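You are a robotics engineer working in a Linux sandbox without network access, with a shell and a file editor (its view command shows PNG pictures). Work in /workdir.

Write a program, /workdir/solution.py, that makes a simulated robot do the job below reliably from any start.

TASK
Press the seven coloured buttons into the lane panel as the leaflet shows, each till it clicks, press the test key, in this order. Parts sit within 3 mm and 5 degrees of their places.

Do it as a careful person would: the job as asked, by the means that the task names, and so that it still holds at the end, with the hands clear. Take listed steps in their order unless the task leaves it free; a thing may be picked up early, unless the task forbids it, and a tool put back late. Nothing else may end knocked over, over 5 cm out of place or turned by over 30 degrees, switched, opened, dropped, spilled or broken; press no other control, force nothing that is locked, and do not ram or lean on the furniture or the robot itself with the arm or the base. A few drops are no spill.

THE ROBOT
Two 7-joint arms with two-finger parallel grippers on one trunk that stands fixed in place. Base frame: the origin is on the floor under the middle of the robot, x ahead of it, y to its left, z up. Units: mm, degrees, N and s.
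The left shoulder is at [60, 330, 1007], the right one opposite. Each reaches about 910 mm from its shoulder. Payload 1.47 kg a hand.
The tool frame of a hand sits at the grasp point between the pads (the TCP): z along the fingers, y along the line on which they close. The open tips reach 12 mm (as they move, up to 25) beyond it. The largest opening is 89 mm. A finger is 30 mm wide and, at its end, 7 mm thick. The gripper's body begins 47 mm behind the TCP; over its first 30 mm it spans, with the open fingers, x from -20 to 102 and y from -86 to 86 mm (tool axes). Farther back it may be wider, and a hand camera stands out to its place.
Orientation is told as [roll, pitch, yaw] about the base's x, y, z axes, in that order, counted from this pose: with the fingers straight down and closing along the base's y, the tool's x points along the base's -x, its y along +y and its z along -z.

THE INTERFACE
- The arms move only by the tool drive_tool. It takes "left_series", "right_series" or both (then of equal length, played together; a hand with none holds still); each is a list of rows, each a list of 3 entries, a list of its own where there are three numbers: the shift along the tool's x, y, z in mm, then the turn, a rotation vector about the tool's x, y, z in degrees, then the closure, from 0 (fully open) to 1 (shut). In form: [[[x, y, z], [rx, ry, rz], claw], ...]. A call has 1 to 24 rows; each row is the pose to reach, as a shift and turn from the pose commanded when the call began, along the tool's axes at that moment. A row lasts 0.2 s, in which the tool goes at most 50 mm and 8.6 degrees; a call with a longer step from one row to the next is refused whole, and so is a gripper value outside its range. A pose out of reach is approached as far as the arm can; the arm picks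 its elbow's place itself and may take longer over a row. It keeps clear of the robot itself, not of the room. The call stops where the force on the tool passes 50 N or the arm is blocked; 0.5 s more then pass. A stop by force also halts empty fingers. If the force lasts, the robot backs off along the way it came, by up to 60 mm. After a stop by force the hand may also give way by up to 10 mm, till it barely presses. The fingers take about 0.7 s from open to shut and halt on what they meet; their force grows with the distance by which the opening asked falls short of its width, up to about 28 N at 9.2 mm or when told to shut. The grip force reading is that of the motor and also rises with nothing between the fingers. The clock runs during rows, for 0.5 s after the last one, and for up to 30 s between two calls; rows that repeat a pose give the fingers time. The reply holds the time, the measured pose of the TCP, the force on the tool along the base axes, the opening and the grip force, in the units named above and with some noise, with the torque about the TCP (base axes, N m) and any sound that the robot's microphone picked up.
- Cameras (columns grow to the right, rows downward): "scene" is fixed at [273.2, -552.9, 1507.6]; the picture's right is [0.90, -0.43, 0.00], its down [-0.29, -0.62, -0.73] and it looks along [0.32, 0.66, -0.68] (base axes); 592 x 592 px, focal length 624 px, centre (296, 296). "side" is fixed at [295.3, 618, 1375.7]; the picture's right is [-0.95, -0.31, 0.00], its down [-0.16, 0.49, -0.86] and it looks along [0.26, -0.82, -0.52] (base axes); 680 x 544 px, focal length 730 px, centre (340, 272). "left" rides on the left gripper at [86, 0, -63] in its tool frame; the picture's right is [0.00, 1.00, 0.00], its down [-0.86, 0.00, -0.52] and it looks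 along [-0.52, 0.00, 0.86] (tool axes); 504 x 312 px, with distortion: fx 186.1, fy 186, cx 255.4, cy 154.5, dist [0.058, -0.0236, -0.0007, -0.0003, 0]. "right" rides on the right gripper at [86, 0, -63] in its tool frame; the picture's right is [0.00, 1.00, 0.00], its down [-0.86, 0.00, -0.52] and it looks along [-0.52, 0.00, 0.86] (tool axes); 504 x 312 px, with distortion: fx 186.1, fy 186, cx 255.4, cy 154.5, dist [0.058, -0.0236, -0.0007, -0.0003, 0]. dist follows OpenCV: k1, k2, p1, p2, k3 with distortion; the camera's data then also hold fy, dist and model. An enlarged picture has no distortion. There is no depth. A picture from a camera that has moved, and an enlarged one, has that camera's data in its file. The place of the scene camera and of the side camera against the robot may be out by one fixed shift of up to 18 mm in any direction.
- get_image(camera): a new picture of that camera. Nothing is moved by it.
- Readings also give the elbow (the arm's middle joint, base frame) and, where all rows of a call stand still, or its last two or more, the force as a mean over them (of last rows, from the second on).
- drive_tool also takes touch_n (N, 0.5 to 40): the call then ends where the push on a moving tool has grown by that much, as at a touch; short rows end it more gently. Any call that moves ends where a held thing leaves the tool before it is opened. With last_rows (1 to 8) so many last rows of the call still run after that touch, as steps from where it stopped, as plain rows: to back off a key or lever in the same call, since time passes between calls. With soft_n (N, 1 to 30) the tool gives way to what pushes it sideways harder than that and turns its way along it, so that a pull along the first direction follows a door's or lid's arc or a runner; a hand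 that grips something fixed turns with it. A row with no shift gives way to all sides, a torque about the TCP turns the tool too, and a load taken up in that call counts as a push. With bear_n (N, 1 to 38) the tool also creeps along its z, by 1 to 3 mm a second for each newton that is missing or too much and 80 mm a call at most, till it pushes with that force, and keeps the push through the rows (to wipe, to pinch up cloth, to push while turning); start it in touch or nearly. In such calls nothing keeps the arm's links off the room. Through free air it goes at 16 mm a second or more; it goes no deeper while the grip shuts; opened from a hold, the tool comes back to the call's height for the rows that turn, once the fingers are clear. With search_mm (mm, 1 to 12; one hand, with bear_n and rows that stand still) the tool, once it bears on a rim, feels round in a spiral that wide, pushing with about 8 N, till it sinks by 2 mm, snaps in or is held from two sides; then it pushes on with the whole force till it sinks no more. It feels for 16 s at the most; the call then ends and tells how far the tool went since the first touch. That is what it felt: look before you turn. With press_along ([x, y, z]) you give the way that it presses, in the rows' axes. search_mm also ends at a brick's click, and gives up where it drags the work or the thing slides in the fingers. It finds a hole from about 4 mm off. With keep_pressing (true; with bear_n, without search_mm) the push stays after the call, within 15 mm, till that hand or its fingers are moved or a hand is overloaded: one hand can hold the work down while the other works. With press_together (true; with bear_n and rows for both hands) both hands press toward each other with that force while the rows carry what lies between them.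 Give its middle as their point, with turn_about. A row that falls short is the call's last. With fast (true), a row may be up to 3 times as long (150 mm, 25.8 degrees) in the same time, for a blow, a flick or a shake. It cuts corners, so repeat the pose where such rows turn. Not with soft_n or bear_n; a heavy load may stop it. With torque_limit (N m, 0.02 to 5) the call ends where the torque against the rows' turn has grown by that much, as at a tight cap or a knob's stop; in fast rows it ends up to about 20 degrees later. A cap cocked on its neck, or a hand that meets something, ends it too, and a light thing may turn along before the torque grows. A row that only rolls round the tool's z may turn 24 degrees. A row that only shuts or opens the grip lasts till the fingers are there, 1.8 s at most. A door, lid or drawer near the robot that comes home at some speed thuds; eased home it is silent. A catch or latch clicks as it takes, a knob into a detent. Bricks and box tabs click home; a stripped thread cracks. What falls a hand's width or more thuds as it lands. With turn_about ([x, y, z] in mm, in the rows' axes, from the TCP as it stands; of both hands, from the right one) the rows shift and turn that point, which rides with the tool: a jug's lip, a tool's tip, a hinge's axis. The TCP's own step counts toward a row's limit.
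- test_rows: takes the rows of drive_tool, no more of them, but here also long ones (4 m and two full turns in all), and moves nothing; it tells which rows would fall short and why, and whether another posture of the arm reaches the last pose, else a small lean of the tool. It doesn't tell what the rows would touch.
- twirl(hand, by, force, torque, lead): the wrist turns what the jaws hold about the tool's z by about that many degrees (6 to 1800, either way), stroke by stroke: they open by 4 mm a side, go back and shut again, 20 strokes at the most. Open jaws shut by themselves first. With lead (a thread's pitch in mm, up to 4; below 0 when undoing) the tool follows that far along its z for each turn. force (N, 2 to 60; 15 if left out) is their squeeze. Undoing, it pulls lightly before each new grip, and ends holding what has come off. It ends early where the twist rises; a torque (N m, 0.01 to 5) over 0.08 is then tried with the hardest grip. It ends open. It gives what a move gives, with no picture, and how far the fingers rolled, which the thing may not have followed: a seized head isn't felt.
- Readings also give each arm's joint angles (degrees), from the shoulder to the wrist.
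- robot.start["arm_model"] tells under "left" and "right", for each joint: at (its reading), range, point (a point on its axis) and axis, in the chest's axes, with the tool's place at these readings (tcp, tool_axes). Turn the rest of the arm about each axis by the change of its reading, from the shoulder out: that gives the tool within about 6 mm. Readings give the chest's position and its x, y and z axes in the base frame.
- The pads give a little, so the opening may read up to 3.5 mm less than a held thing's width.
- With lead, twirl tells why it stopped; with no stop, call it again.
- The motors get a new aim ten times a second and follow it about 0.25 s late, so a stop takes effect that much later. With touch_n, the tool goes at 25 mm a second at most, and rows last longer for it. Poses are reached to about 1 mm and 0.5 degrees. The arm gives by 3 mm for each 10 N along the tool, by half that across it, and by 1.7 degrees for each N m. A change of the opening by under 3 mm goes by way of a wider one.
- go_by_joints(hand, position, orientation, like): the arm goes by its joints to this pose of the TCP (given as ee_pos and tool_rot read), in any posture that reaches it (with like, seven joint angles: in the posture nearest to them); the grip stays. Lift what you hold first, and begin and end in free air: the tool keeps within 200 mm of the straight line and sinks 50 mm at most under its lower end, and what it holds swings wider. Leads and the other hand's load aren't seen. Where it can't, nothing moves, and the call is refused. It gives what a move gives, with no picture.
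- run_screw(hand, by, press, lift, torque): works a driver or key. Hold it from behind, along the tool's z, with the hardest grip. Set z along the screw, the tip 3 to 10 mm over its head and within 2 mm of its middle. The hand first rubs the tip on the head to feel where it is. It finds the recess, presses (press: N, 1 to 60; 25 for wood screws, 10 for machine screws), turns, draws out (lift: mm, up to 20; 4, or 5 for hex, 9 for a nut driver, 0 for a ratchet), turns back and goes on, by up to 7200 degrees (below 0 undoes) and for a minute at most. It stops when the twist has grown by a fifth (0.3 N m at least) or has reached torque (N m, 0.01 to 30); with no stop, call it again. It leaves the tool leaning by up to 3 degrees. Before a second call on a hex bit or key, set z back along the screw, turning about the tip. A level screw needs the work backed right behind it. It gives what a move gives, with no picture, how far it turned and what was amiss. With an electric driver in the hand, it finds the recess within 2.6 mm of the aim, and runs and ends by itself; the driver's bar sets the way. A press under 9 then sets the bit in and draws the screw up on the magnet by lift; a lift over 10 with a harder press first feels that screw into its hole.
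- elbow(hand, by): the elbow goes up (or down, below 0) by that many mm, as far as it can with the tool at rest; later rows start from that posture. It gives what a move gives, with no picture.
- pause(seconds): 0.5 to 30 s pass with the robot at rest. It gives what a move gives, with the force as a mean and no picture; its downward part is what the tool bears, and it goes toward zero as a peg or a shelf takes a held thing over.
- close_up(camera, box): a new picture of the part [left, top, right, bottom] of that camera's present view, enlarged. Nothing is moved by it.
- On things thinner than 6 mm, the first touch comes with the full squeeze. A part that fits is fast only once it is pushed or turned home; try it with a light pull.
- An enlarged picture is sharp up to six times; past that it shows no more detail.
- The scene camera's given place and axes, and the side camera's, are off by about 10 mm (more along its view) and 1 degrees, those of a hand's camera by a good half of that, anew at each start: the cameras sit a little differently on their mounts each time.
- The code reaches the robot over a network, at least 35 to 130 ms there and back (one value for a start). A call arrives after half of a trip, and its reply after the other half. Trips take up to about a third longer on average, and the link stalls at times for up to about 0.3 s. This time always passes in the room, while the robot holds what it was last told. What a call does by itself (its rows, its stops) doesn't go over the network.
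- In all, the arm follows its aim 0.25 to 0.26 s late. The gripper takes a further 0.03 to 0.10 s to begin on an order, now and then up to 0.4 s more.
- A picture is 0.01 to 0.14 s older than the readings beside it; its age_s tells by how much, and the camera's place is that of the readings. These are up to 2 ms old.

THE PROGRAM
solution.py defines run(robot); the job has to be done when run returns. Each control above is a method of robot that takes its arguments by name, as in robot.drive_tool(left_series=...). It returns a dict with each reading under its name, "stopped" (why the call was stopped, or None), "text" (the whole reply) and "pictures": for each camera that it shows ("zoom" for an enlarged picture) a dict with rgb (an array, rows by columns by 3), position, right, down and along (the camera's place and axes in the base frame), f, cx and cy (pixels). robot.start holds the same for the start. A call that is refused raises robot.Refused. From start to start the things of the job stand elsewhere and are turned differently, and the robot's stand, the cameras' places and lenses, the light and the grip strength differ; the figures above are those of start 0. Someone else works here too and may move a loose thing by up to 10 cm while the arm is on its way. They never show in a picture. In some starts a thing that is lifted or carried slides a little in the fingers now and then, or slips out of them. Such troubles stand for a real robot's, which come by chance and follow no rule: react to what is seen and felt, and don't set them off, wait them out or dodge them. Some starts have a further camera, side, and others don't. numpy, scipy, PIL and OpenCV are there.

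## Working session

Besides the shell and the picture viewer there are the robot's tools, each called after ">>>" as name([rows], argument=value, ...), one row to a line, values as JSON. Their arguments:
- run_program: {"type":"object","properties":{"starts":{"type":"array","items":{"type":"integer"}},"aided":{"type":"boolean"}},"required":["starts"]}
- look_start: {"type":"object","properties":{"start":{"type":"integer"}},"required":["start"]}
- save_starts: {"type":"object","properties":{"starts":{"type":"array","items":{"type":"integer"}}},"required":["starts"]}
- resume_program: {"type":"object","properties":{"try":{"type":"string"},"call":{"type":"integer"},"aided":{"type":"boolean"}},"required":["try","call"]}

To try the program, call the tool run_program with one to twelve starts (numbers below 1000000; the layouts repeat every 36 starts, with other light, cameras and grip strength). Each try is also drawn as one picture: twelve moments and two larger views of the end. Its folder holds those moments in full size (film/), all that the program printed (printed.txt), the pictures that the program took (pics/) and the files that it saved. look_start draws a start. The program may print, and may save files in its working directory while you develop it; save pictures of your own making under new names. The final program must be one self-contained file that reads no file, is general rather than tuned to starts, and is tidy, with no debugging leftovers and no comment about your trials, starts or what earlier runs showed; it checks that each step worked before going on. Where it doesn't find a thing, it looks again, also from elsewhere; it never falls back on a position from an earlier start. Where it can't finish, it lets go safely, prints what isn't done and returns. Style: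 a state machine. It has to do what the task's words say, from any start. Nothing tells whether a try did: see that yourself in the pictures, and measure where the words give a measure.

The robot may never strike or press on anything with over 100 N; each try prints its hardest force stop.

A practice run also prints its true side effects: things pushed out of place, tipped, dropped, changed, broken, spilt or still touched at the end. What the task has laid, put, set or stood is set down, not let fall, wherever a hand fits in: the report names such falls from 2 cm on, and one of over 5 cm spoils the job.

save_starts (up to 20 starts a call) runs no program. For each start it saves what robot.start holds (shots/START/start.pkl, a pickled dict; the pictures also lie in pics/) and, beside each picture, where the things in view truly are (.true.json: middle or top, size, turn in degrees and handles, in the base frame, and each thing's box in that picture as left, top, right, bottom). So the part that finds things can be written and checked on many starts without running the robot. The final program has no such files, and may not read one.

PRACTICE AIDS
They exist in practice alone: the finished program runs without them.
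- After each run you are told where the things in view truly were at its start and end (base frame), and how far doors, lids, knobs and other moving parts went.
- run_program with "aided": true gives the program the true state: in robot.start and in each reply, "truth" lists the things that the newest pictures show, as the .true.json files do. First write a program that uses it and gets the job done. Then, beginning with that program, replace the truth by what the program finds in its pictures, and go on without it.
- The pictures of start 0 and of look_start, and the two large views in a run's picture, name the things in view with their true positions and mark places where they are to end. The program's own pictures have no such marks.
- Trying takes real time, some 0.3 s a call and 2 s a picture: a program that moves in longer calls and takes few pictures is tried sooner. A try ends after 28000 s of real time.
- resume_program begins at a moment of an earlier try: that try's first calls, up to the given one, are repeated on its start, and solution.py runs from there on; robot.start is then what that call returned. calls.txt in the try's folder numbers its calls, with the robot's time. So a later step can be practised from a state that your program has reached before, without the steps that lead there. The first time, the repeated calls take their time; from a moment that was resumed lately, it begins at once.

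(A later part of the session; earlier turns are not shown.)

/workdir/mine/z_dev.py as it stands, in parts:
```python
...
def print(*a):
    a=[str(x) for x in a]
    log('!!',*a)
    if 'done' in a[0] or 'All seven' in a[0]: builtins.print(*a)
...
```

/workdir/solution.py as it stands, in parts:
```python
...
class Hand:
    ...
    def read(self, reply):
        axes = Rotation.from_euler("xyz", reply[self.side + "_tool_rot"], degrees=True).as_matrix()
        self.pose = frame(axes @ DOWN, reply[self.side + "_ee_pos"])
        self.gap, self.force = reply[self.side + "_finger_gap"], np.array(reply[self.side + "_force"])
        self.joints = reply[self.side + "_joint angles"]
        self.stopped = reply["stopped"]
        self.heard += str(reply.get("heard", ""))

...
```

>>> run_program(starts=[20016,31107,42198,53289,64380,75473,86564,97655,108746,219837,330928,442021])

```text
start 20016: the program ran to its end; ended at 603 s after 363 calls; force stops 0; side effects: none; picture: runs/023_start20016/film.png
truly, at the start (base frame, mm): red lane button middle [467.0, -84.0, 758.0], turned 100.0 degrees; white lane button middle [708.0, -250.0, 758.0], turned -29.0 degrees; green lane button middle [579.0, -275.0, 758.0], turned -25.0 degrees; yellow lane button middle [510.0, -250.0, 758.0], turned 103.0 degrees; blue lane button middle [458.0, -233.0, 758.0], turned -155.0 degrees; black lane button middle [534.0, 56.0, 758.0], turned 5.0 degrees; orange lane button middle [565.0, -73.0, 758.0], turned 105.0 degrees; test key middle [642.0, 10.0, 811.0], slid to -0.0 (shut 0.0, open 3.0); button holder middle [596.0, -170.0, 752.0], turned -90.0 degrees
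truly, at the end (base frame, mm): red lane button middle [679.0, 190.0, 858.0], turned 96.0 degrees; white lane button middle [679.0, 130.0, 858.0], turned 45.0 degrees; green lane button middle [679.0, 70.0, 858.0], turned -39.0 degrees; yellow lane button middle [679.0, 10.0, 858.0], turned 98.0 degrees; blue lane button middle [645.0, 190.0, 809.0], turned -141.0 degrees; black lane button middle [645.0, 130.0, 809.0], turned 6.0 degrees; orange lane button middle [645.0, 70.0, 809.0], turned 99.0 degrees; test key middle [642.0, 10.0, 811.0], slid to -0.0 (shut 0.0, open 3.0); divider plate middle [606.0, 478.0, 792.0], turned 0.0 degrees; divider plate middle [606.0, 442.0, 792.0], turned 0.0 degrees; fork hood middle [636.0, -590.0, 768.0], turned -90.0 degrees; divider plate middle [606.0, 406.0, 792.0], turned 0.0 degrees; divider plate middle [606.0, 370.0, 792.0], turned 0.0 degrees; square pot middle [616.0, 670.0, 785.0], turned -90.0 degrees; plate holder middle [606.0, 425.0, 758.0], turned -90.0 degrees; scrap tray middle [706.0, -475.0, 755.0], turned -90.0 degrees
truly, parts that move: test key slides from 0 (shut) to 3 (open) mm: -0 at the start, -0 to 2.1 on the way, -0 at the end
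approach: the black button is no longer where it was
All seven buttons clicked home and the test key is pressed.

start 31107: the program ran to its end; ended at 547 s after 329 calls; force stops 0; side effects: none; picture: runs/023_start31107/film.png
truly, at the start (base frame, mm): red lane button middle [663.0, -189.0, 752.0], turned -138.0 degrees; white lane button middle [441.0, 73.0, 758.0], turned -32.0 degrees; green lane button middle [494.0, 105.0, 758.0], turned -43.0 degrees; yellow lane button middle [366.0, 61.0, 758.0], turned 80.0 degrees; blue lane button middle [431.0, -178.0, 758.0], turned 147.0 degrees; black lane button middle [623.0, -9.0, 758.0], turned -129.0 degrees; orange lane button middle [367.0, -139.0, 758.0], turned 115.0 degrees; test key middle [542.0, 110.0, 811.0], slid to -0.0 (shut 0.0, open 3.0); button holder middle [496.0, -70.0, 752.0], turned -90.0 degrees
truly, at the end (base frame, mm): red lane button middle [579.0, 290.0, 858.0], turned 89.0 degrees; white lane button middle [579.0, 230.0, 858.0], turned -47.0 degrees; green lane button middle [579.0, 170.0, 858.0], turned -119.0 degrees; yellow lane button middle [579.0, 110.0, 858.0], turned 84.0 degrees; blue lane button middle [545.0, 290.0, 809.0], turned 132.0 degrees; black lane button middle [545.0, 230.0, 809.0], turned -125.0 degrees; orange lane button middle [545.0, 170.0, 809.0], turned 105.0 degrees; test key middle [542.0, 110.0, 811.0], slid to -0.0 (shut 0.0, open 3.0); divider plate middle [506.0, 542.0, 792.0], turned 0.0 degrees; divider plate middle [506.0, 506.0, 792.0], turned 0.0 degrees; divider plate middle [506.0, 578.0, 792.0], turned 0.0 degrees; divider plate middle [506.0, 470.0, 792.0], turned 0.0 degrees; fork hood middle [536.0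, -490.0, 768.0], turned -90.0 degrees; plate holder middle [506.0, 525.0, 758.0], turned -90.0 degrees; new tine middle [658.0, -630.0, 748.0], turned -91.0 degrees; new tine middle [710.0, -630.0, 748.0], turned -89.0 degrees
truly, parts that move: test key slides from 0 (shut) to 3 (open) mm: -0 at the start, -0 to 3 on the way, -0 at the end
All seven buttons clicked home and the test key is pressed.

start 42198: the program ran to its end; ended at 505 s after 309 calls; force stops 0; side effects: none; picture: runs/023_start42198/film.png
truly, at the start (base frame, mm): red lane button middle [615.0, -217.0, 758.0], turned -102.0 degrees; white lane button middle [450.0, -136.0, 758.0], turned 169.0 degrees; green lane button middle [503.0, 87.0, 758.0], turned 80.0 degrees; yellow lane button middle [549.0, -214.0, 758.0], turned 112.0 degrees; blue lane button middle [453.0, -4.0, 758.0], turned -93.0 degrees; black lane button middle [772.0, -152.0, 758.0], turned 112.0 degrees; orange lane button middle [582.0, 93.0, 758.0], turned -174.0 degrees; test key middle [642.0, 60.0, 811.0], slid to -0.0 (shut 0.0, open 3.0); button holder middle [596.0, -120.0, 752.0], turned -90.0 degrees
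truly, at the end (base frame, mm): red lane button middle [679.0, 240.0, 858.0], turned -96.0 degrees; white lane button middle [679.0, 180.0, 858.0], turned 162.0 degrees; green lane button middle [679.0, 120.0, 858.0], turned 84.0 degrees; yellow lane button middle [679.0, 60.0, 858.0], turned 102.0 degrees; blue lane button middle [645.0, 240.0, 809.0], turned -91.0 degrees; black lane button middle [645.0, 180.0, 809.0], turned 104.0 degrees; orange lane button middle [645.0, 120.0, 809.0], turned 102.0 degrees; test key middle [642.0, 60.0, 811.0], slid to -0.0 (shut 0.0, open 3.0); divider plate middle [606.0, 528.0, 792.0], turned 0.0 degrees; divider plate middle [606.0, 492.0, 792.0], turned 0.0 degrees; divider plate middle [606.0, 456.0, 792.0], turned 0.0 degrees; fork hood middle [636.0, -540.0, 768.0], turned -90.0 degrees; divider plate middle [606.0, 420.0, 792.0], turned 0.0 degrees; plate holder middle [606.0, 475.0, 758.0], turned -90.0 degrees; square pot middle [616.0, 720.0, 785.0], turned -90.0 degrees; scrap tray middle [706.0, -425.0, 755.0], turned -90.0 degrees
truly, parts that move: test key slides from 0 (shut) to 3 (open) mm: -0 at the start, -0 to 2.1 on the way, -0 at the end
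All seven buttons clicked home and the test key is pressed.

start 53289: the program ran to its end; ended at 612 s after 383 calls; force stops 0; side effects: none; picture: runs/023_start53289/film.png
truly, at the start (base frame, mm): red lane button middle [491.0, 3.0, 758.0], turned 42.0 degrees; white lane button middle [645.0, -213.0, 758.0], turned -24.0 degrees; green lane button middle [503.0, 69.0, 758.0], turned 27.0 degrees; yellow lane button middle [629.0, -31.0, 758.0], turned 167.0 degrees; blue lane button middle [673.0, -116.0, 758.0], turned -5.0 degrees; black lane button middle [395.0, -169.0, 758.0], turned -60.0 degrees; orange lane button middle [469.0, -211.0, 758.0], turned 175.0 degrees; test key middle [592.0, 60.0, 811.0], slid to -0.0 (shut 0.0, open 3.0); button holder middle [546.0, -120.0, 752.0], turned -90.0 degrees
truly, at the end (base frame, mm): red lane button middle [629.0, 240.0, 858.0], turned 57.0 degrees; white lane button middle [629.0, 180.0, 858.0], turned -48.0 degrees; green lane button middle [629.0, 120.0, 858.0], turned 42.0 degrees; yellow lane button middle [629.0, 60.0, 858.0], turned -101.0 degrees; blue lane button middle [595.0, 240.0, 809.0], turned -8.0 degrees; black lane button middle [595.0, 180.0, 809.0], turned -71.0 degrees; orange lane button middle [595.0, 120.0, 809.0], turned 171.0 degrees; test key middle [592.0, 60.0, 811.0], slid to -0.0 (shut 0.0, open 3.0); divider plate middle [556.0, 528.0, 792.0], turned 0.0 degrees; divider plate middle [556.0, 492.0, 792.0], turned 0.0 degrees; divider plate middle [556.0, 456.0, 792.0], turned 0.0 degrees; fork hood middle [586.0, -540.0, 768.0], turned -90.0 degrees; divider plate middle [556.0, 420.0, 792.0], turned 0.0 degrees; plate holder middle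 [556.0, 475.0, 758.0], turned -90.0 degrees; square pot middle [566.0, 720.0, 785.0], turned -90.0 degrees; scrap tray middle [656.0, -425.0, 755.0], turned -90.0 degrees
truly, parts that move: test key slides from 0 (shut) to 3 (open) mm: -0 at the start, -0 to 2.1 on the way, -0 at the end
carry: the right hand did not get through (stopped in row 19 (right hand): the held thing left the tool; the commanded pose is now the measured one)
All seven buttons clicked home and the test key is pressed.

start 64380: the program ran to its end; ended at 591 s after 338 calls; force stops 0; side effects: none; picture: runs/023_start64380/film.png
truly, at the start (base frame, mm): red lane button middle [364.0, 16.0, 758.0], turned 98.0 degrees; white lane button middle [488.0, -175.0, 758.0], turned -164.0 degrees; green lane button middle [594.0, 37.0, 758.0], turned -31.0 degrees; yellow lane button middle [346.0, -118.0, 758.0], turned 169.0 degrees; blue lane button middle [653.0, -55.0, 758.0], turned -165.0 degrees; black lane button middle [434.0, 64.0, 758.0], turned 163.0 degrees; orange lane button middle [411.0, -169.0, 758.0], turned 122.0 degrees; test key middle [542.0, 110.0, 811.0], slid to -0.0 (shut 0.0, open 3.0); button holder middle [496.0, -70.0, 752.0], turned -90.0 degrees
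truly, at the end (base frame, mm): red lane button middle [579.0, 290.0, 858.0], turned 94.0 degrees; white lane button middle [579.0, 230.0, 858.0], turned -160.0 degrees; green lane button middle [579.0, 170.0, 858.0], turned -30.0 degrees; yellow lane button middle [579.0, 110.0, 858.0], turned 161.0 degrees; blue lane button middle [545.0, 290.0, 809.0], turned -156.0 degrees; black lane button middle [545.0, 230.0, 809.0], turned 152.0 degrees; orange lane button middle [545.0, 170.0, 809.0], turned 110.0 degrees; test key middle [542.0, 110.0, 811.0], slid to -0.0 (shut 0.0, open 3.0); divider plate middle [506.0, 542.0, 792.0], turned 0.0 degrees; divider plate middle [506.0, 506.0, 792.0], turned 0.0 degrees; divider plate middle [506.0, 578.0, 792.0], turned 0.0 degrees; divider plate middle [506.0, 470.0, 792.0], turned 0.0 degrees; fork hood middle [536.0, -490.0, 768.0], turned -90.0 degrees; plate holder middle [506.0, 525.0, 758.0], turned -90.0 degrees; new tine middle [658.0, -630.0, 748.0], turned -91.0 degrees; new tine middle [710.0, -630.0, 748.0], turned -89.0 degrees
truly, parts that move: test key slides from 0 (shut) to 3 (open) mm: -0 at the start, -0 to 1.9 on the way, -0 at the end
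All seven buttons clicked home and the test key is pressed.

start 75473: the program ran to its end; ended at 611 s after 378 calls; force stops 0; side effects: none; picture: runs/023_start75473/film.png
truly, at the start (base frame, mm): red lane button middle [699.0, -198.0, 758.0], turned -67.0 degrees; white lane button middle [409.0, -66.0, 758.0], turned 178.0 degrees; green lane button middle [339.0, -218.0, 758.0], turned 79.0 degrees; yellow lane button middle [353.0, -166.0, 758.0], turned -17.0 degrees; blue lane button middle [499.0, -18.0, 758.0], turned 106.0 degrees; black lane button middle [630.0, -258.0, 758.0], turned -9.0 degrees; orange lane button middle [362.0, -34.0, 758.0], turned 3.0 degrees; test key middle [542.0, 10.0, 811.0], slid to -0.0 (shut 0.0, open 3.0); button holder middle [496.0, -170.0, 752.0], turned -90.0 degrees; divider plate middle [506.0, 370.0, 792.0], turned 0.0 degrees; divider plate middle [506.0, 406.0, 792.0], turned 0.0 degrees
truly, at the end (base frame, mm): red lane button middle [579.0, 190.0, 858.0], turned -53.0 degrees; white lane button middle [579.0, 130.0, 858.0], turned 177.0 degrees; green lane button middle [579.0, 70.0, 858.0], turned 93.0 degrees; yellow lane button middle [579.0, 10.0, 858.0], turned -29.0 degrees; blue lane button middle [545.0, 190.0, 809.0], turned 98.0 degrees; black lane button middle [545.0, 130.0, 809.0], turned -13.0 degrees; orange lane button middle [545.0, 70.0, 809.0], turned 8.0 degrees; test key middle [542.0, 10.0, 811.0], slid to -0.0 (shut 0.0, open 3.0); divider plate middle [506.0, 478.0, 792.0], turned 0.0 degrees; fork hood middle [536.0, -590.0, 768.0], turned -90.0 degrees; divider plate middle [506.0, 442.0, 792.0], turned 0.0 degrees; divider plate middle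 [506.0, 406.0, 792.0], turned 0.0 degrees; square pot middle [516.0, 670.0, 785.0], turned -90.0 degrees; scrap tray middle [606.0, -475.0, 755.0], turned -90.0 degrees; divider plate middle [506.0, 370.0, 792.0], turned 0.0 degrees; plate holder middle [506.0, 425.0, 758.0], turned -90.0 degrees
truly, parts that move: test key slides from 0 (shut) to 3 (open) mm: -0 at the start, -0 to 2 on the way, -0 at the end
approach: the blue button is no longer where it was
All seven buttons clicked home and the test key is pressed.

start 86564: the program ran to its end; ended at 759 s after 463 calls; force stops 0; side effects: none; picture: runs/023_start86564/film.png
truly, at the start (base frame, mm): red lane button middle [424.0, -35.0, 758.0], turned -10.0 degrees; white lane button middle [581.0, -313.0, 758.0], turned -64.0 degrees; green lane button middle [496.0, -125.0, 758.0], turned 148.0 degrees; yellow lane button middle [497.0, -66.0, 758.0], turned 86.0 degrees; blue lane button middle [708.0, -257.0, 758.0], turned 55.0 degrees; black lane button middle [597.0, -118.0, 758.0], turned -11.0 degrees; orange lane button middle [483.0, -326.0, 758.0], turned 37.0 degrees; test key middle [592.0, -40.0, 811.0], slid to -0.0 (shut 0.0, open 3.0); divider plate middle [556.0, 320.0, 792.0], turned 0.0 degrees; button holder middle [546.0, -220.0, 752.0], turned -90.0 degrees
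truly, at the end (base frame, mm): red lane button middle [629.0, 140.0, 858.0], turned -19.0 degrees; white lane button middle [629.0, 80.0, 858.0], turned -75.0 degrees; green lane button middle [629.0, 20.0, 858.0], turned 132.0 degrees; yellow lane button middle [629.0, -40.0, 858.0], turned 88.0 degrees; blue lane button middle [595.0, 140.0, 809.0], turned 24.0 degrees; black lane button middle [595.0, 80.0, 809.0], turned 102.0 degrees; orange lane button middle [595.0, 20.0, 809.0], turned 53.0 degrees; test key middle [592.0, -40.0, 811.0], slid to -0.0 (shut 0.0, open 3.0); divider plate middle [556.0, 428.0, 792.0], turned 0.0 degrees; fork hood middle [586.0, -640.0, 768.0], turned -90.0 degrees; square pot middle [566.0, 620.0, 785.0], turned -90.0 degrees; divider plate middle [556.0, 392.0, 792.0], turned 0.0 degrees; divider plate middle [556.0, 356.0, 792.0], turned 0.0 degrees; scrap tray middle [656.0, -525.0, 755.0], turned -90.0 degrees; divider plate middle [556.0, 320.0, 792.0], turned 0.0 degrees; plate holder middle [556.0, 375.0, 758.0], turned -90.0 degrees
truly, parts that move: test key slides from 0 (shut) to 3 (open) mm: -0 at the start, -0 to 2 on the way, -0 at the end
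approach: the blue button is no longer where it was
All seven buttons clicked home and the test key is pressed.

start 97655: the program ran to its end; ended at 498 s after 309 calls; force stops 0; side effects: none; picture: runs/023_start97655/film.png
truly, at the start (base frame, mm): red lane button middle [354.0, -115.0, 758.0], turned -66.0 degrees; white lane button middle [433.0, 113.0, 758.0], turned -36.0 degrees; green lane button middle [446.0, 207.0, 758.0], turned -158.0 degrees; yellow lane button middle [642.0, 55.0, 758.0], turned 72.0 degrees; blue lane button middle [446.0, -104.0, 758.0], turned -102.0 degrees; black lane button middle [373.0, 108.0, 758.0], turned 172.0 degrees; orange lane button middle [494.0, 71.0, 758.0], turned 85.0 degrees; test key middle [542.0, 160.0, 811.0], slid to -0.0 (shut 0.0, open 3.0); button holder middle [496.0, -20.0, 752.0], turned -90.0 degrees
truly, at the end (base frame, mm): red lane button middle [579.0, 340.0, 858.0], turned -112.0 degrees; white lane button middle [579.0, 280.0, 858.0], turned -55.0 degrees; green lane button middle [579.0, 220.0, 858.0], turned -144.0 degrees; yellow lane button middle [579.0, 160.0, 858.0], turned 79.0 degrees; blue lane button middle [545.0, 340.0, 809.0], turned -106.0 degrees; black lane button middle [545.0, 280.0, 809.0], turned 168.0 degrees; orange lane button middle [545.0, 220.0, 809.0], turned 88.0 degrees; test key middle [542.0, 160.0, 811.0], slid to -0.0 (shut 0.0, open 3.0); divider plate middle [506.0, 556.0, 792.0], turned 0.0 degrees; divider plate middle [506.0, 520.0, 792.0], turned 0.0 degrees; divider plate middle [506.0, 592.0, 792.0], turned 0.0 degrees; divider plate middle [506.0, 628.0, 792.0], turned 0.0 degrees; fork hood middle [536.0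, -440.0, 768.0], turned -90.0 degrees; plate holder middle [506.0, 575.0, 758.0], turned -90.0 degrees; new tine middle [658.0, -580.0, 748.0], turned -91.0 degrees; new tine middle [710.0, -580.0, 748.0], turned -89.0 degrees
truly, parts that move: test key slides from 0 (shut) to 3 (open) mm: -0 at the start, -0 to 2 on the way, -0 at the end
All seven buttons clicked home and the test key is pressed.

start 108746: the program ran to its end; ended at 497 s after 313 calls; force stops 0; side effects: none; picture: runs/023_start108746/film.png
truly, at the start (base frame, mm): red lane button middle [678.0, 23.0, 758.0], turned 35.0 degrees; white lane button middle [419.0, 111.0, 758.0], turned -75.0 degrees; green lane button middle [681.0, -32.0, 758.0], turned 61.0 degrees; yellow lane button middle [554.0, -118.0, 758.0], turned 111.0 degrees; blue lane button middle [479.0, 78.0, 758.0], turned 137.0 degrees; black lane button middle [370.0, 53.0, 758.0], turned -114.0 degrees; orange lane button middle [488.0, 145.0, 758.0], turned 55.0 degrees; test key middle [542.0, 160.0, 811.0], slid to -0.0 (shut 0.0, open 3.0); button holder middle [496.0, -20.0, 752.0], turned -90.0 degrees; divider plate middle [506.0, 520.0, 792.0], turned 0.0 degrees; divider plate middle [506.0, 556.0, 792.0], turned 0.0 degrees; divider plate middle [506.0, 592.0, 792.0], turned 0.0 degrees
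truly, at the end (base frame, mm): red lane button middle [579.0, 340.0, 858.0], turned 50.0 degrees; white lane button middle [579.0, 280.0, 858.0], turned -82.0 degrees; green lane button middle [579.0, 220.0, 858.0], turned 72.0 degrees; yellow lane button middle [579.0, 160.0, 858.0], turned 102.0 degrees; blue lane button middle [545.0, 340.0, 809.0], turned 109.0 degrees; black lane button middle [545.0, 280.0, 809.0], turned -114.0 degrees; orange lane button middle [545.0, 220.0, 809.0], turned -32.0 degrees; test key middle [542.0, 160.0, 811.0], slid to -0.0 (shut 0.0, open 3.0); divider plate middle [506.0, 556.0, 792.0], turned 0.0 degrees; divider plate middle [506.0, 520.0, 792.0], turned 0.0 degrees; divider plate middle [506.0, 592.0, 792.0], turned 0.0 degrees; divider plate middle [506.0, 628.0, 792.0], turned 0.0 degrees; fork hood middle [536.0, -440.0, 768.0], turned -90.0 degrees; plate holder middle [506.0, 575.0, 758.0], turned -90.0 degrees; new tine middle [658.0, -580.0, 748.0], turned -91.0 degrees; new tine middle [710.0, -580.0, 748.0], turned -89.0 degrees
truly, parts that move: test key slides from 0 (shut) to 3 (open) mm: -0 at the start, -0 to 2 on the way, -0 at the end
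All seven buttons clicked home and the test key is pressed.

start 219837: the program ran to its end; ended at 503 s after 324 calls; force stops 0; side effects: none; picture: runs/023_start219837/film.png
truly, at the start (base frame, mm): red lane button middle [691.0, -199.0, 758.0], turned -71.0 degrees; white lane button middle [501.0, -227.0, 758.0], turned -115.0 degrees; green lane button middle [338.0, -192.0, 758.0], turned -130.0 degrees; yellow lane button middle [449.0, 15.0, 758.0], turned 94.0 degrees; blue lane button middle [334.0, -131.0, 758.0], turned -128.0 degrees; black lane button middle [509.0, -17.0, 758.0], turned -63.0 degrees; orange lane button middle [402.0, -10.0, 758.0], turned -141.0 degrees; test key middle [542.0, 60.0, 811.0], slid to -0.0 (shut 0.0, open 3.0); button holder middle [496.0, -120.0, 752.0], turned -90.0 degrees
truly, at the end (base frame, mm): red lane button middle [579.0, 240.0, 858.0], turned -79.0 degrees; white lane button middle [579.0, 180.0, 858.0], turned -106.0 degrees; green lane button middle [579.0, 120.0, 858.0], turned -108.0 degrees; yellow lane button middle [579.0, 60.0, 858.0], turned 92.0 degrees; blue lane button middle [545.0, 240.0, 809.0], turned -112.0 degrees; black lane button middle [545.0, 180.0, 809.0], turned -74.0 degrees; orange lane button middle [545.0, 120.0, 809.0], turned -127.0 degrees; test key middle [542.0, 60.0, 811.0], slid to -0.0 (shut 0.0, open 3.0); divider plate middle [506.0, 528.0, 792.0], turned 0.0 degrees; divider plate middle [506.0, 492.0, 792.0], turned 0.0 degrees; fork hood middle [536.0, -540.0, 768.0], turned -90.0 degrees; divider plate middle [506.0, 456.0, 792.0], turned 0.0 degrees; divider plate middle [506.0, 420.0, 792.0], turned 0.0 degrees; plate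 holder middle [506.0, 475.0, 758.0], turned -90.0 degrees; scrap tray middle [606.0, -425.0, 755.0], turned -90.0 degrees; square pot middle [516.0, 720.0, 785.0], turned -90.0 degrees
truly, parts that move: test key slides from 0 (shut) to 3 (open) mm: -0 at the start, -0 to 2.1 on the way, -0 at the end
All seven buttons clicked home and the test key is pressed.

start 330928: the program ran to its end; ended at 582 s after 338 calls; force stops 0; side effects: none; picture: runs/023_start330928/film.png
truly, at the start (base frame, mm): red lane button middle [633.0, -55.0, 758.0], turned -7.0 degrees; white lane button middle [439.0, 199.0, 758.0], turned -53.0 degrees; green lane button middle [432.0, 146.0, 758.0], turned 60.0 degrees; yellow lane button middle [339.0, -9.0, 758.0], turned 141.0 degrees; blue lane button middle [618.0, 128.0, 758.0], turned -101.0 degrees; black lane button middle [636.0, 6.0, 758.0], turned 90.0 degrees; orange lane button middle [501.0, 144.0, 758.0], turned 55.0 degrees; test key middle [542.0, 210.0, 811.0], slid to -0.0 (shut 0.0, open 3.0); button holder middle [496.0, 30.0, 752.0], turned -90.0 degrees
truly, at the end (base frame, mm): red lane button middle [579.0, 390.0, 858.0], turned -12.0 degrees; white lane button middle [579.0, 330.0, 858.0], turned -66.0 degrees; green lane button middle [579.0, 270.0, 858.0], turned 71.0 degrees; yellow lane button middle [579.0, 210.0, 858.0], turned 125.0 degrees; blue lane button middle [545.0, 390.0, 809.0], turned 50.0 degrees; black lane button middle [545.0, 330.0, 809.0], turned 90.0 degrees; orange lane button middle [545.0, 270.0, 809.0], turned 68.0 degrees; test key middle [542.0, 210.0, 811.0], slid to -0.0 (shut 0.0, open 3.0); divider plate middle [506.0,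 570.0, 792.0], turned 0.0 degrees; divider plate middle [506.0, 606.0, 792.0], turned 0.0 degrees; divider plate middle [506.0, 642.0, 792.0], turned 0.0 degrees; divider plate middle [506.0, 678.0, 792.0], turned 0.0 degrees; fork hood middle [536.0, -390.0, 768.0], turned -90.0 degrees; new tine middle [658.0, -530.0, 748.0], turned -91.0 degrees; plate holder middle [506.0, 625.0, 758.0], turned -90.0 degrees; new tine middle [710.0, -530.0, 748.0], turned -89.0 degrees
truly, parts that move: test key slides from 0 (shut) to 3 (open) mm: -0 at the start, -0 to 1.8 on the way, -0 at the end
All seven buttons clicked home and the test key is pressed.

start 442021: the program ran to its end; ended at 590 s after 342 calls; force stops 0; side effects: none; picture: runs/023_start442021/film.png
truly, at the start (base frame, mm): red lane button middle [758.0, 83.0, 758.0], turned 15.0 degrees; white lane button middle [567.0, -123.0, 758.0], turned 24.0 degrees; green lane button middle [533.0, 92.0, 758.0], turned 20.0 degrees; yellow lane button middle [596.0, 74.0, 758.0], turned -105.0 degrees; blue lane button middle [390.0, 48.0, 758.0], turned 140.0 degrees; black lane button middle [654.0, 71.0, 758.0], turned 5.0 degrees; orange lane button middle [409.0, -35.0, 758.0], turned -101.0 degrees; test key middle [592.0, 160.0, 811.0], slid to -0.0 (shut 0.0, open 3.0); button holder middle [546.0, -20.0, 752.0], turned -90.0 degrees
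truly, at the end (base frame, mm): red lane button middle [629.0, 340.0, 858.0], turned 43.0 degrees; white lane button middle [629.0, 280.0, 858.0], turned 38.0 degrees; green lane button middle [629.0, 220.0, 858.0], turned 32.0 degrees; yellow lane button middle [629.0, 160.0, 858.0], turned 26.0 degrees; blue lane button middle [595.0, 340.0, 809.0], turned 84.0 degrees; black lane button middle [595.0, 280.0, 809.0], turned 75.0 degrees; orange lane button middle [595.0, 220.0, 809.0], turned -96.0 degrees; test key middle [592.0, 160.0, 811.0], slid to -0.0 (shut 0.0, open 3.0); divider plate middle [556.0, 556.0, 792.0], turned 0.0 degrees; divider plate middle [556.0, 520.0, 792.0], turned 0.0 degrees; divider plate middle [556.0, 592.0, 792.0], turned 0.0 degrees; divider plate middle [556.0, 628.0, 792.0], turned 0.0 degrees; fork hood middle [586.0, -440.0, 768.0], turned -90.0 degrees; plate holder middle [556.0, 575.0, 758.0], turned -90.0 degrees; new tine middle [708.0, -580.0, 748.0], turned -91.0 degrees; new tine middle [760.0, -580.0, 748.0], turned -89.0 degrees
truly, parts that move: test key slides from 0 (shut) to 3 (open) mm: -0 at the start, -0 to 1.9 on the way, -0 at the end
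All seven buttons clicked home and the test key is pressed.
```

```bash
cd /workdir; ls runs | tail -20; wc -l solution.py; grep -n "open(\|np.load\|pickle\|imwrite\|\.save(" solution.py; python3 -c "import ast;ast.parse(open('solution.py').read());print('ok')"; ls runs/023_start53289; cat runs/023_start53289/printed.txt
```

```text
022_start2003
022_start3010
022_start4017
022_start5024
022_start6031
022_start7038
022_start8045
022_start9052
023_start108746
023_start20016
023_start219837
023_start31107
023_start330928
023_start42198
023_start442021
023_start53289
023_start64380
023_start75473
023_start86564
023_start97655
1407 solution.py
ok
calls.txt
film
film.png
pics
printed.txt
solution.py
carry: the right hand did not get through (stopped in row 19 (right hand): the held thing left the tool; the commanded pose is now the measured one)
All seven buttons clicked home and the test key is pressed.
```

```bash
cd /workdir; sed -n 1,330p solution.py
```

```text
"""Press the seven coloured buttons into the lane panel, then press its test key.

Frames (mm, degrees): the panel's has its origin amid the holes, x to the right, y up the face and z out of it;
a button's has its origin under the chrome ring and z towards the cap; the site's lies on the table below the
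panel's origin, with x away from the robot.
"""
import contextlib
import functools
import itertools
import math
import operator
from typing import NamedTuple

import cv2
import numpy as np
from scipy.ndimage import gaussian_filter1d
from scipy.optimize import least_squares, minimize
from scipy.spatial.transform import Rotation

# The leaflet's colours for holes A to G, each with its red, green and blue relative to the table's.
TINTS = {"red": (.97, .46, .55), "white": (1.25, 1.25, 1.25), "green": (.43, .72, .6), "yellow": (1.18, 1.03, .56),
         "blue": (.41, .61, .95), "black": (.39, .46, .55), "orange": (1.16, .71, .56)}
COLOURS = list(TINTS)
SHADE = np.array([.64, .58, .5])

# The things: middles of the holes, radius of their dark rings, top of the test key, half sizes of board and holder,
# the holder's pockets, and a button's profile (radius, height).
HOLES = np.array([(x, y, 0.0) for y in (30, -30) for x in (-90, -30, 30, 90)][:7])
RING = 14.3
KEY = np.array([90.0, -30.0, 9.0])
PANEL_LEAN, PANEL_HEIGHT = 55, 93.3
BOARD_LEAN, BOARD = 63, (148, 210, 3)
HOLDER = (100, 52, 12)
POCKETS = np.array([(x, y, 0.0) for x in (-75, -25, 25, 75) for y in (-26, 26)])
PROFILE = np.array([(0, -18), (6.5, -18), (8, -16), (8, -.01), (12, 0), (12, 3), (11.6, 3.01), (11.6, 14.5),
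                    (8.5, 16.3), (4.4, 17.5), (0, 18)])

# The robot: lengths of its links, reach of the fingertips, mm that it gives to a newton, and an easy posture.
UPPER_ARM, FOREARM, WRIST, HAND = 298, 351, 76, 247
TIP = 25.0
GIVE = .25
FULL_GAP, WORK_GAP = 89.0, 34.0
POSTURE = [0, 15, 0, 85, 0, 85, -85]

# The work: distances kept, how well a sighting and a spot must be borne out, tries to a button, and the places
# (site frame) and pitches at which the table is looked over.
HOVER, LIFT = 40, 35
SURE, LIKELY = .55, .2
PATIENCE = 24
STATIONS = ((-110, 100, 0), (-90, -30, 0), (130, -130, 35), (-20, -160, 0), (130, -270, 35), (-20, -290, 0),
            (-20, -400, 0))

UP = np.array([0.0, 0.0, 1.0])
DOWN = np.diag([-1.0, 1.0, -1.0])
FIRST = operator.itemgetter(0)


class Setback(Exception):
    """A step did not go as it should."""


# ---------------------------------------------------------------- geometry

def unit(vector):
    return np.asarray(vector, float) / np.linalg.norm(vector)


def turn(vector):
    return Rotation.from_rotvec(vector, degrees=True).as_matrix()


def turn_vector(matrix):
    return Rotation.from_matrix(matrix).as_rotvec(degrees=True)


def frame(axes=np.eye(3), origin=(0, 0, 0)):
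    pose = np.eye(4)
    pose[:3, :3], pose[:3, 3] = axes, origin
    return pose


def shift(*offset):
    return frame(origin=offset)


def spin(*vector):
    return frame(turn(vector))


def nudge(change):
    return frame(turn(change[3:]), change[:3])


def apply(pose, points):
    return np.asarray(points) @ pose[:3, :3].T + pose[:3, 3]


def within(pose, points):
    """Points told in the frame of a pose."""
    return (np.asarray(points) - pose[:3, 3]) @ pose[:3, :3]


def distance(a, b):
    return np.linalg.norm(a[:3, 3] - b[:3, 3])


def angle(a, b):
    return math.degrees(math.acos(np.clip(unit(a) @ unit(b), -1, 1)))


def heading(vector):
    return math.degrees(math.atan2(vector[1], vector[0]))


def swing(a, b):
    """The rotation vector of the shortest turn from direction a to direction b."""
    normal = np.cross(a, b)
    return angle(a, b) * (unit(normal) if np.linalg.norm(normal) > 1e-9 else np.array([1.0, 0, 0]))


def aligned(pose, other):
    """A pose taken by the shortest turn onto another's origin and z axis."""
    return frame(turn(swing(pose[:3, 2], other[:3, 2])) @ pose[:3, :3], other[:3, 3])


def attitude(lean_x, lean_y, roll):
    """Tool axes: fingers down, rolled about themselves, then leant about the base's x and y."""
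    return turn([lean_x, lean_y, 0]) @ DOWN @ turn([0, 0, roll])


def sightline(pitch, azimuth):
    """A direction so far from straight down, towards an azimuth."""
    return turn([0, 0, azimuth]) @ turn([0, -pitch, 0]) @ -UP


def backed(tool, way=HOVER):
    return tool @ shift(0, 0, -way)


def circle(radius, count=32):
    """Points on a circle round z, and the tangents there."""
    angles = (np.arange(count) + .5) * 2 * math.pi / count
    ring = np.c_[np.cos(angles), np.sin(angles), np.zeros(count)]
    return ring * radius, np.c_[-ring[:, 1], ring[:, 0], ring[:, 2]]


def resting(tilt, azimuth, place, ground):
    """A button's pose when it rests on the ground with the middle of its cap over a place."""
    axes = turn([0, 0, azimuth]) @ turn([0, tilt, 0])
    height = (PROFILE @ [abs(axes[2, 0]), -axes[2, 2]]).max()
    return frame(axes, [*(place[:2] - 9 * axes[:2, 2]), ground + height])


# ---------------------------------------------------------------- pictures

def blur(image, sigma):
    return cv2.GaussianBlur(np.float32(image), (0, 0), sigma)


def disc(radius):
    return cv2.getStructuringElement(cv2.MORPH_ELLIPSE, (2 * radius + 1,) * 2)


def sample(image, pixels):
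    """The colours of an image at a grid of pixels; NaN outside it."""
    return cv2.remap(image, pixels.astype(np.float32), None, cv2.INTER_LINEAR, borderValue=[np.nan] * 3)


class View:
    """A picture and the pose of the camera that took it."""

    def __init__(self, picture, mount=np.eye(4)):
        axes = Rotation.from_matrix(np.c_[picture["right"], picture["down"], picture["along"]]).as_matrix()
        self.nominal = frame(axes, picture["position"])
        self.camera = self.nominal @ mount
        self.lens = np.array([[picture["f"], 0, picture["cx"] - .5], [0, picture["f"], picture["cy"] - .5], [0, 0, 1]])
        self.image = np.asarray(picture["rgb"], np.float32) + 12

    @property
    def eye(self):
        return self.camera[:3, 3]

    def project(self, points, camera=None):
        seen = within(self.camera if camera is None else camera, points) @ self.lens.T
        return seen[..., :2] / np.maximum(seen[..., 2:], 1)

    def scale(self, point):
        """Pixels to a millimetre at a point."""
        return self.lens[0, 0] / max(within(self.camera, point)[2], 50)

    def without_fingers(self):
        """Blanks the wedge at the foot of the picture that the hand itself fills."""
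        rows, columns = np.indices(self.image.shape[:2])
        right, down = (columns - self.lens[0, 2]) / self.lens[0, 0], (rows - self.lens[1, 2]) / self.lens[1, 1]
        self.image[(down > .02) & (np.abs(right) < .25 + 1.3 * down) | (down > .6)] = np.nan
        return self

    def flatten(self, plane, half, pitch):
        """The log of the picture as it falls on a plane, and the matrix from those pixels to the base frame."""
        to_base = plane @ shift(-half[0], -half[1], 0) @ np.diag([pitch, pitch, 1, 1])
        size = [int(2 * h / pitch) + 1 for h in half]
        grid = np.dstack([*np.meshgrid(*map(np.arange, size)), np.zeros(size[::-1])])
        sigma = .4 * pitch * self.scale(plane[:3, 3])
        image = blur(self.image, sigma) if sigma > 1.5 else self.image
        return np.log(sample(image, self.project(apply(to_base, grid)))), to_base

    def contour(self, outline, pose):
        """The points of a model's outline, with their pixels and normals in the picture."""
        points, tangents = outline(within(pose, self.eye))
        pixels = self.project(apply(pose, points))
        along = self.project(apply(pose, points + tangents * .01)) - pixels
        return points, pixels, along[:, ::-1] * [1, -1] / (np.linalg.norm(along, axis=1, keepdims=True) + 1e-12)

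    def edges(self, outline, pose, reach):
        """The edges that lie within `reach` mm of an outline: its points, their pixels, normals and weights."""
        points, pixels, normals = self.contour(outline, pose)
        reach = max(reach * self.scale(pose[:3, 3]), 2)
        steps = np.arange(-math.ceil(reach) - 3, math.ceil(reach) + 3.1, .5)
        lines = pixels[:, None] + steps[:, None] * normals[:, None]
        profile = sum(sample(self.image, lines + side * normals[:, None, ::-1] * [1, -1]) for side in (-1.5, 0, 1.5))
        profile /= np.nan_to_num(profile, nan=384).mean((1, 2), keepdims=True)
        slope = np.nan_to_num(np.linalg.norm(gaussian_filter1d(profile, 2, axis=1, order=1), axis=2))
        inner = slope[:, 1:-1]
        peaks = (inner > slope[:, :-2]) & (inner >= slope[:, 2:]) & (np.abs(steps[1:-1]) <= reach)
        best = (peaks * np.sqrt(inner) * np.exp(-(steps[1:-1] / reach) ** 2)).argmax(1)
        before, top, after = (slope[np.arange(len(best)), best + k] for k in range(3))
        offsets = steps[best + 1] + .25 * (after - before) / np.maximum(2 * top - before - after, 1e-9)
        found = points, pixels + offsets[:, None] * normals, normals, top ** 2 / (top ** 2 + .006 ** 2)
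        return [part[peaks.any(1)] for part in found]

    def misses(self, edges, pose, camera=None):
        points, pixels, normals, weights = edges
        return ((self.project(apply(pose, points), camera) - pixels) * normals).sum(1) * weights


def fit(views, outline, pose, leeway, reaches):
    """Move a model onto the edges in the views; `leeway` is how far it may well be off, in its own mm and degrees."""
    def moved(change):
        return pose @ nudge(change * leeway)

    def misses(change):
        trial = moved(change)
        return np.concatenate([view.misses(edges, trial) for view, edges in zip(views, found)])

    change = np.zeros(6)
    for reach in reaches:
        found = [view.edges(outline, moved(change), reach) for view in views]
        miss = misses(change)
        slopes = np.column_stack([(misses(change + step) - miss) * 1e3 for step in np.eye(6) * 1e-3])
        step = np.zeros(6)
        for _ in range(4):
            trusted = slopes.T / (1 + ((miss + slopes @ step) / (.5 + reach)) ** 2)
            step = -np.linalg.solve(trusted @ slopes + np.eye(6), trusted @ miss + change)
        change += step
    return moved(change)


def circles(middles, radius):
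    """The outline of equal circles in a plane."""
    points, tangents = circle(radius)
    return lambda eye: (np.vstack([points + middle for middle in middles]), np.vstack([tangents] * len(middles)))


def match(view, planes, half, pattern):
    """The best likeness to a pattern of brightness (3 mm a pixel) on any of the planes, and its pose there."""
    results = []
    for plane in planes:
        flat, to_base = view.flatten(plane, half, 3)
        grey = flat.mean(2)
        grain = np.indices(grey.shape).sum(0) % 2 * np.where(np.isfinite(grey), .02, .3)
        filled = np.float32(np.nan_to_num(grey, nan=4.7) + grain)
        scores = cv2.matchTemplate(filled, blur(pattern, 1), cv2.TM_CCOEFF_NORMED)
        _, score, _, corner = cv2.minMaxLoc(scores)
        middle = corner + np.subtract(pattern.shape[::-1], 1) / 2
        results.append((score, frame(plane[:3, :3], apply(to_base, [*middle, 0]))))
    return max(results, key=FIRST)


def pattern_grid(half_x, half_y):
    return np.dstack(np.meshgrid(np.arange(-half_x, half_x + 1, 3), np.arange(-half_y, half_y + 1, 3)))


def spotted(grid, middles, radius):
    return np.linalg.norm(grid[:, :, None] - middles[:, :2], axis=3).min(2) < radius


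# ---------------------------------------------------------------- panel, holder and leaflet

def panel_in(view, planes, half):
    """How well the panel's seven dark rings show on the best of the given planes, and the panel's pose."""
    score, pose = match(view, planes, half, ~spotted(pattern_grid(120, 57), HOLES, RING))
    return score, fit([view], circles(HOLES, RING), pose, np.array([20, 20, 20, 3, 3, 3]), (4, 3, 2, 1, 1))


def mount_and_panel(views, poses):
    """The camera's true seat on its mount and the panel's pose, from views that show the panel at the given poses."""
    found = [view.edges(circles(HOLES, RING), pose, 1) for view, pose in zip(views, poses)]

    def solution(change):
        return nudge(change[:6] * [6, 6, 6, 1, 1, 1]), poses[0] @ nudge(change[6:] * [30, 30, 30, 5, 5, 5])

    def misses(change):
        mount, panel = solution(change)
        in_views = [view.misses(edges, panel, view.nominal @ mount) for view, edges in zip(views, found)]
        return np.concatenate([*in_views, change])

    result = least_squares(misses, least_squares(misses, np.zeros(12)).x, loss="cauchy", f_scale=.5)
    if np.percentile(np.abs(result.fun), 80) > 1:
        raise Setback("the views of the panel do not agree")
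    return solution(result.x)


def find_holder(views, site):
    """The pose of the dark block's middle, or None."""
    grid = pattern_grid(120, 72)
    pattern = (np.abs(grid) > HOLDER[:2]).any(2) - .7 * spotted(grid, POCKETS, 9)

    def search(view, middle, yaws, half):
        return *match(view, [middle @ spin(0, 0, yaw) for yaw in yaws], half, pattern), view

    top = site @ shift(-50, -230, 2 * HOLDER[2])
    score, pose, view = max((search(view, top, range(-90, 90, 10), (260, 260)) for view in views), key=FIRST)
    if score < .6:
        return None
    pose = search(view, pose, range(-6, 7, 2), (140, 90))[1]
    return fit([view], circles(POCKETS, 9), pose, np.array([5, 5, 0, 0, 0, 2]), (7, 4, 2)) @ shift(0, 0, -HOLDER[2])


def find_board(views, board):
    """The pose of the leaflet's board: of the planes board(away, yaw), the one where the views' print coincides."""
```

View /workdir/runs/023_start53289/film.png

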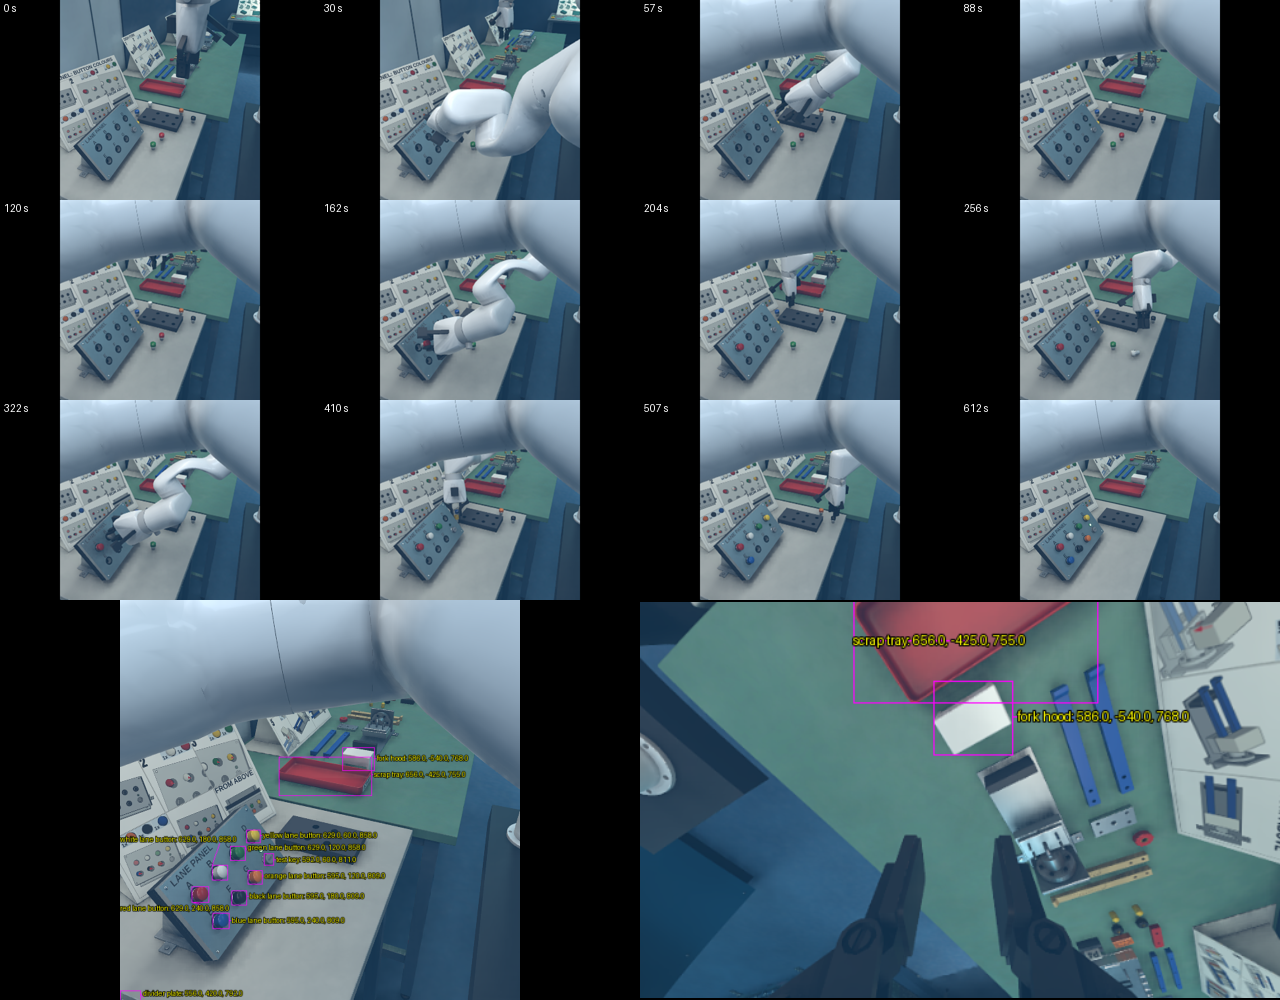

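```bash
cd /workdir; for d in runs/023_*; do echo "== $d"; cmp $d/solution.py solution.py; cat $d/printed.txt; echo; tail -1 $d/calls.txt | cut -c1-150; done
```

```text
== runs/023_start108746
All seven buttons clicked home and the test key is pressed.

313 497.0 s go_by_joints
== runs/023_start20016
approach: the black button is no longer where it was
All seven buttons clicked home and the test key is pressed.

363 602.8 s go_by_joints
== runs/023_start219837
All seven buttons clicked home and the test key is pressed.

324 502.6 s go_by_joints
== runs/023_start31107
All seven buttons clicked home and the test key is pressed.

329 547.1 s go_by_joints
== runs/023_start330928
All seven buttons clicked home and the test key is pressed.

338 582.3 s go_by_joints
== runs/023_start42198
All seven buttons clicked home and the test key is pressed.

309 505.3 s go_by_joints
== runs/023_start442021
All seven buttons clicked home and the test key is pressed.

342 590.0 s go_by_joints
== runs/023_start53289
carry: the right hand did not get through (stopped in row 19 (right hand): the held thing left the tool; the commanded pose is now the measured one)
All seven buttons clicked home and the test key is pressed.

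383 611.5 s go_by_joints
== runs/023_start64380
All seven buttons clicked home and the test key is pressed.

338 590.6 s go_by_joints
== runs/023_start75473
approach: the blue button is no longer where it was
All seven buttons clicked home and the test key is pressed.

378 611.3 s go_by_joints
== runs/023_start86564
approach: the blue button is no longer where it was
All seven buttons clicked home and the test key is pressed.

463 758.9 s go_by_joints
== runs/023_start97655
All seven buttons clicked home and the test key is pressed.

309 498.2 s go_by_joints
```

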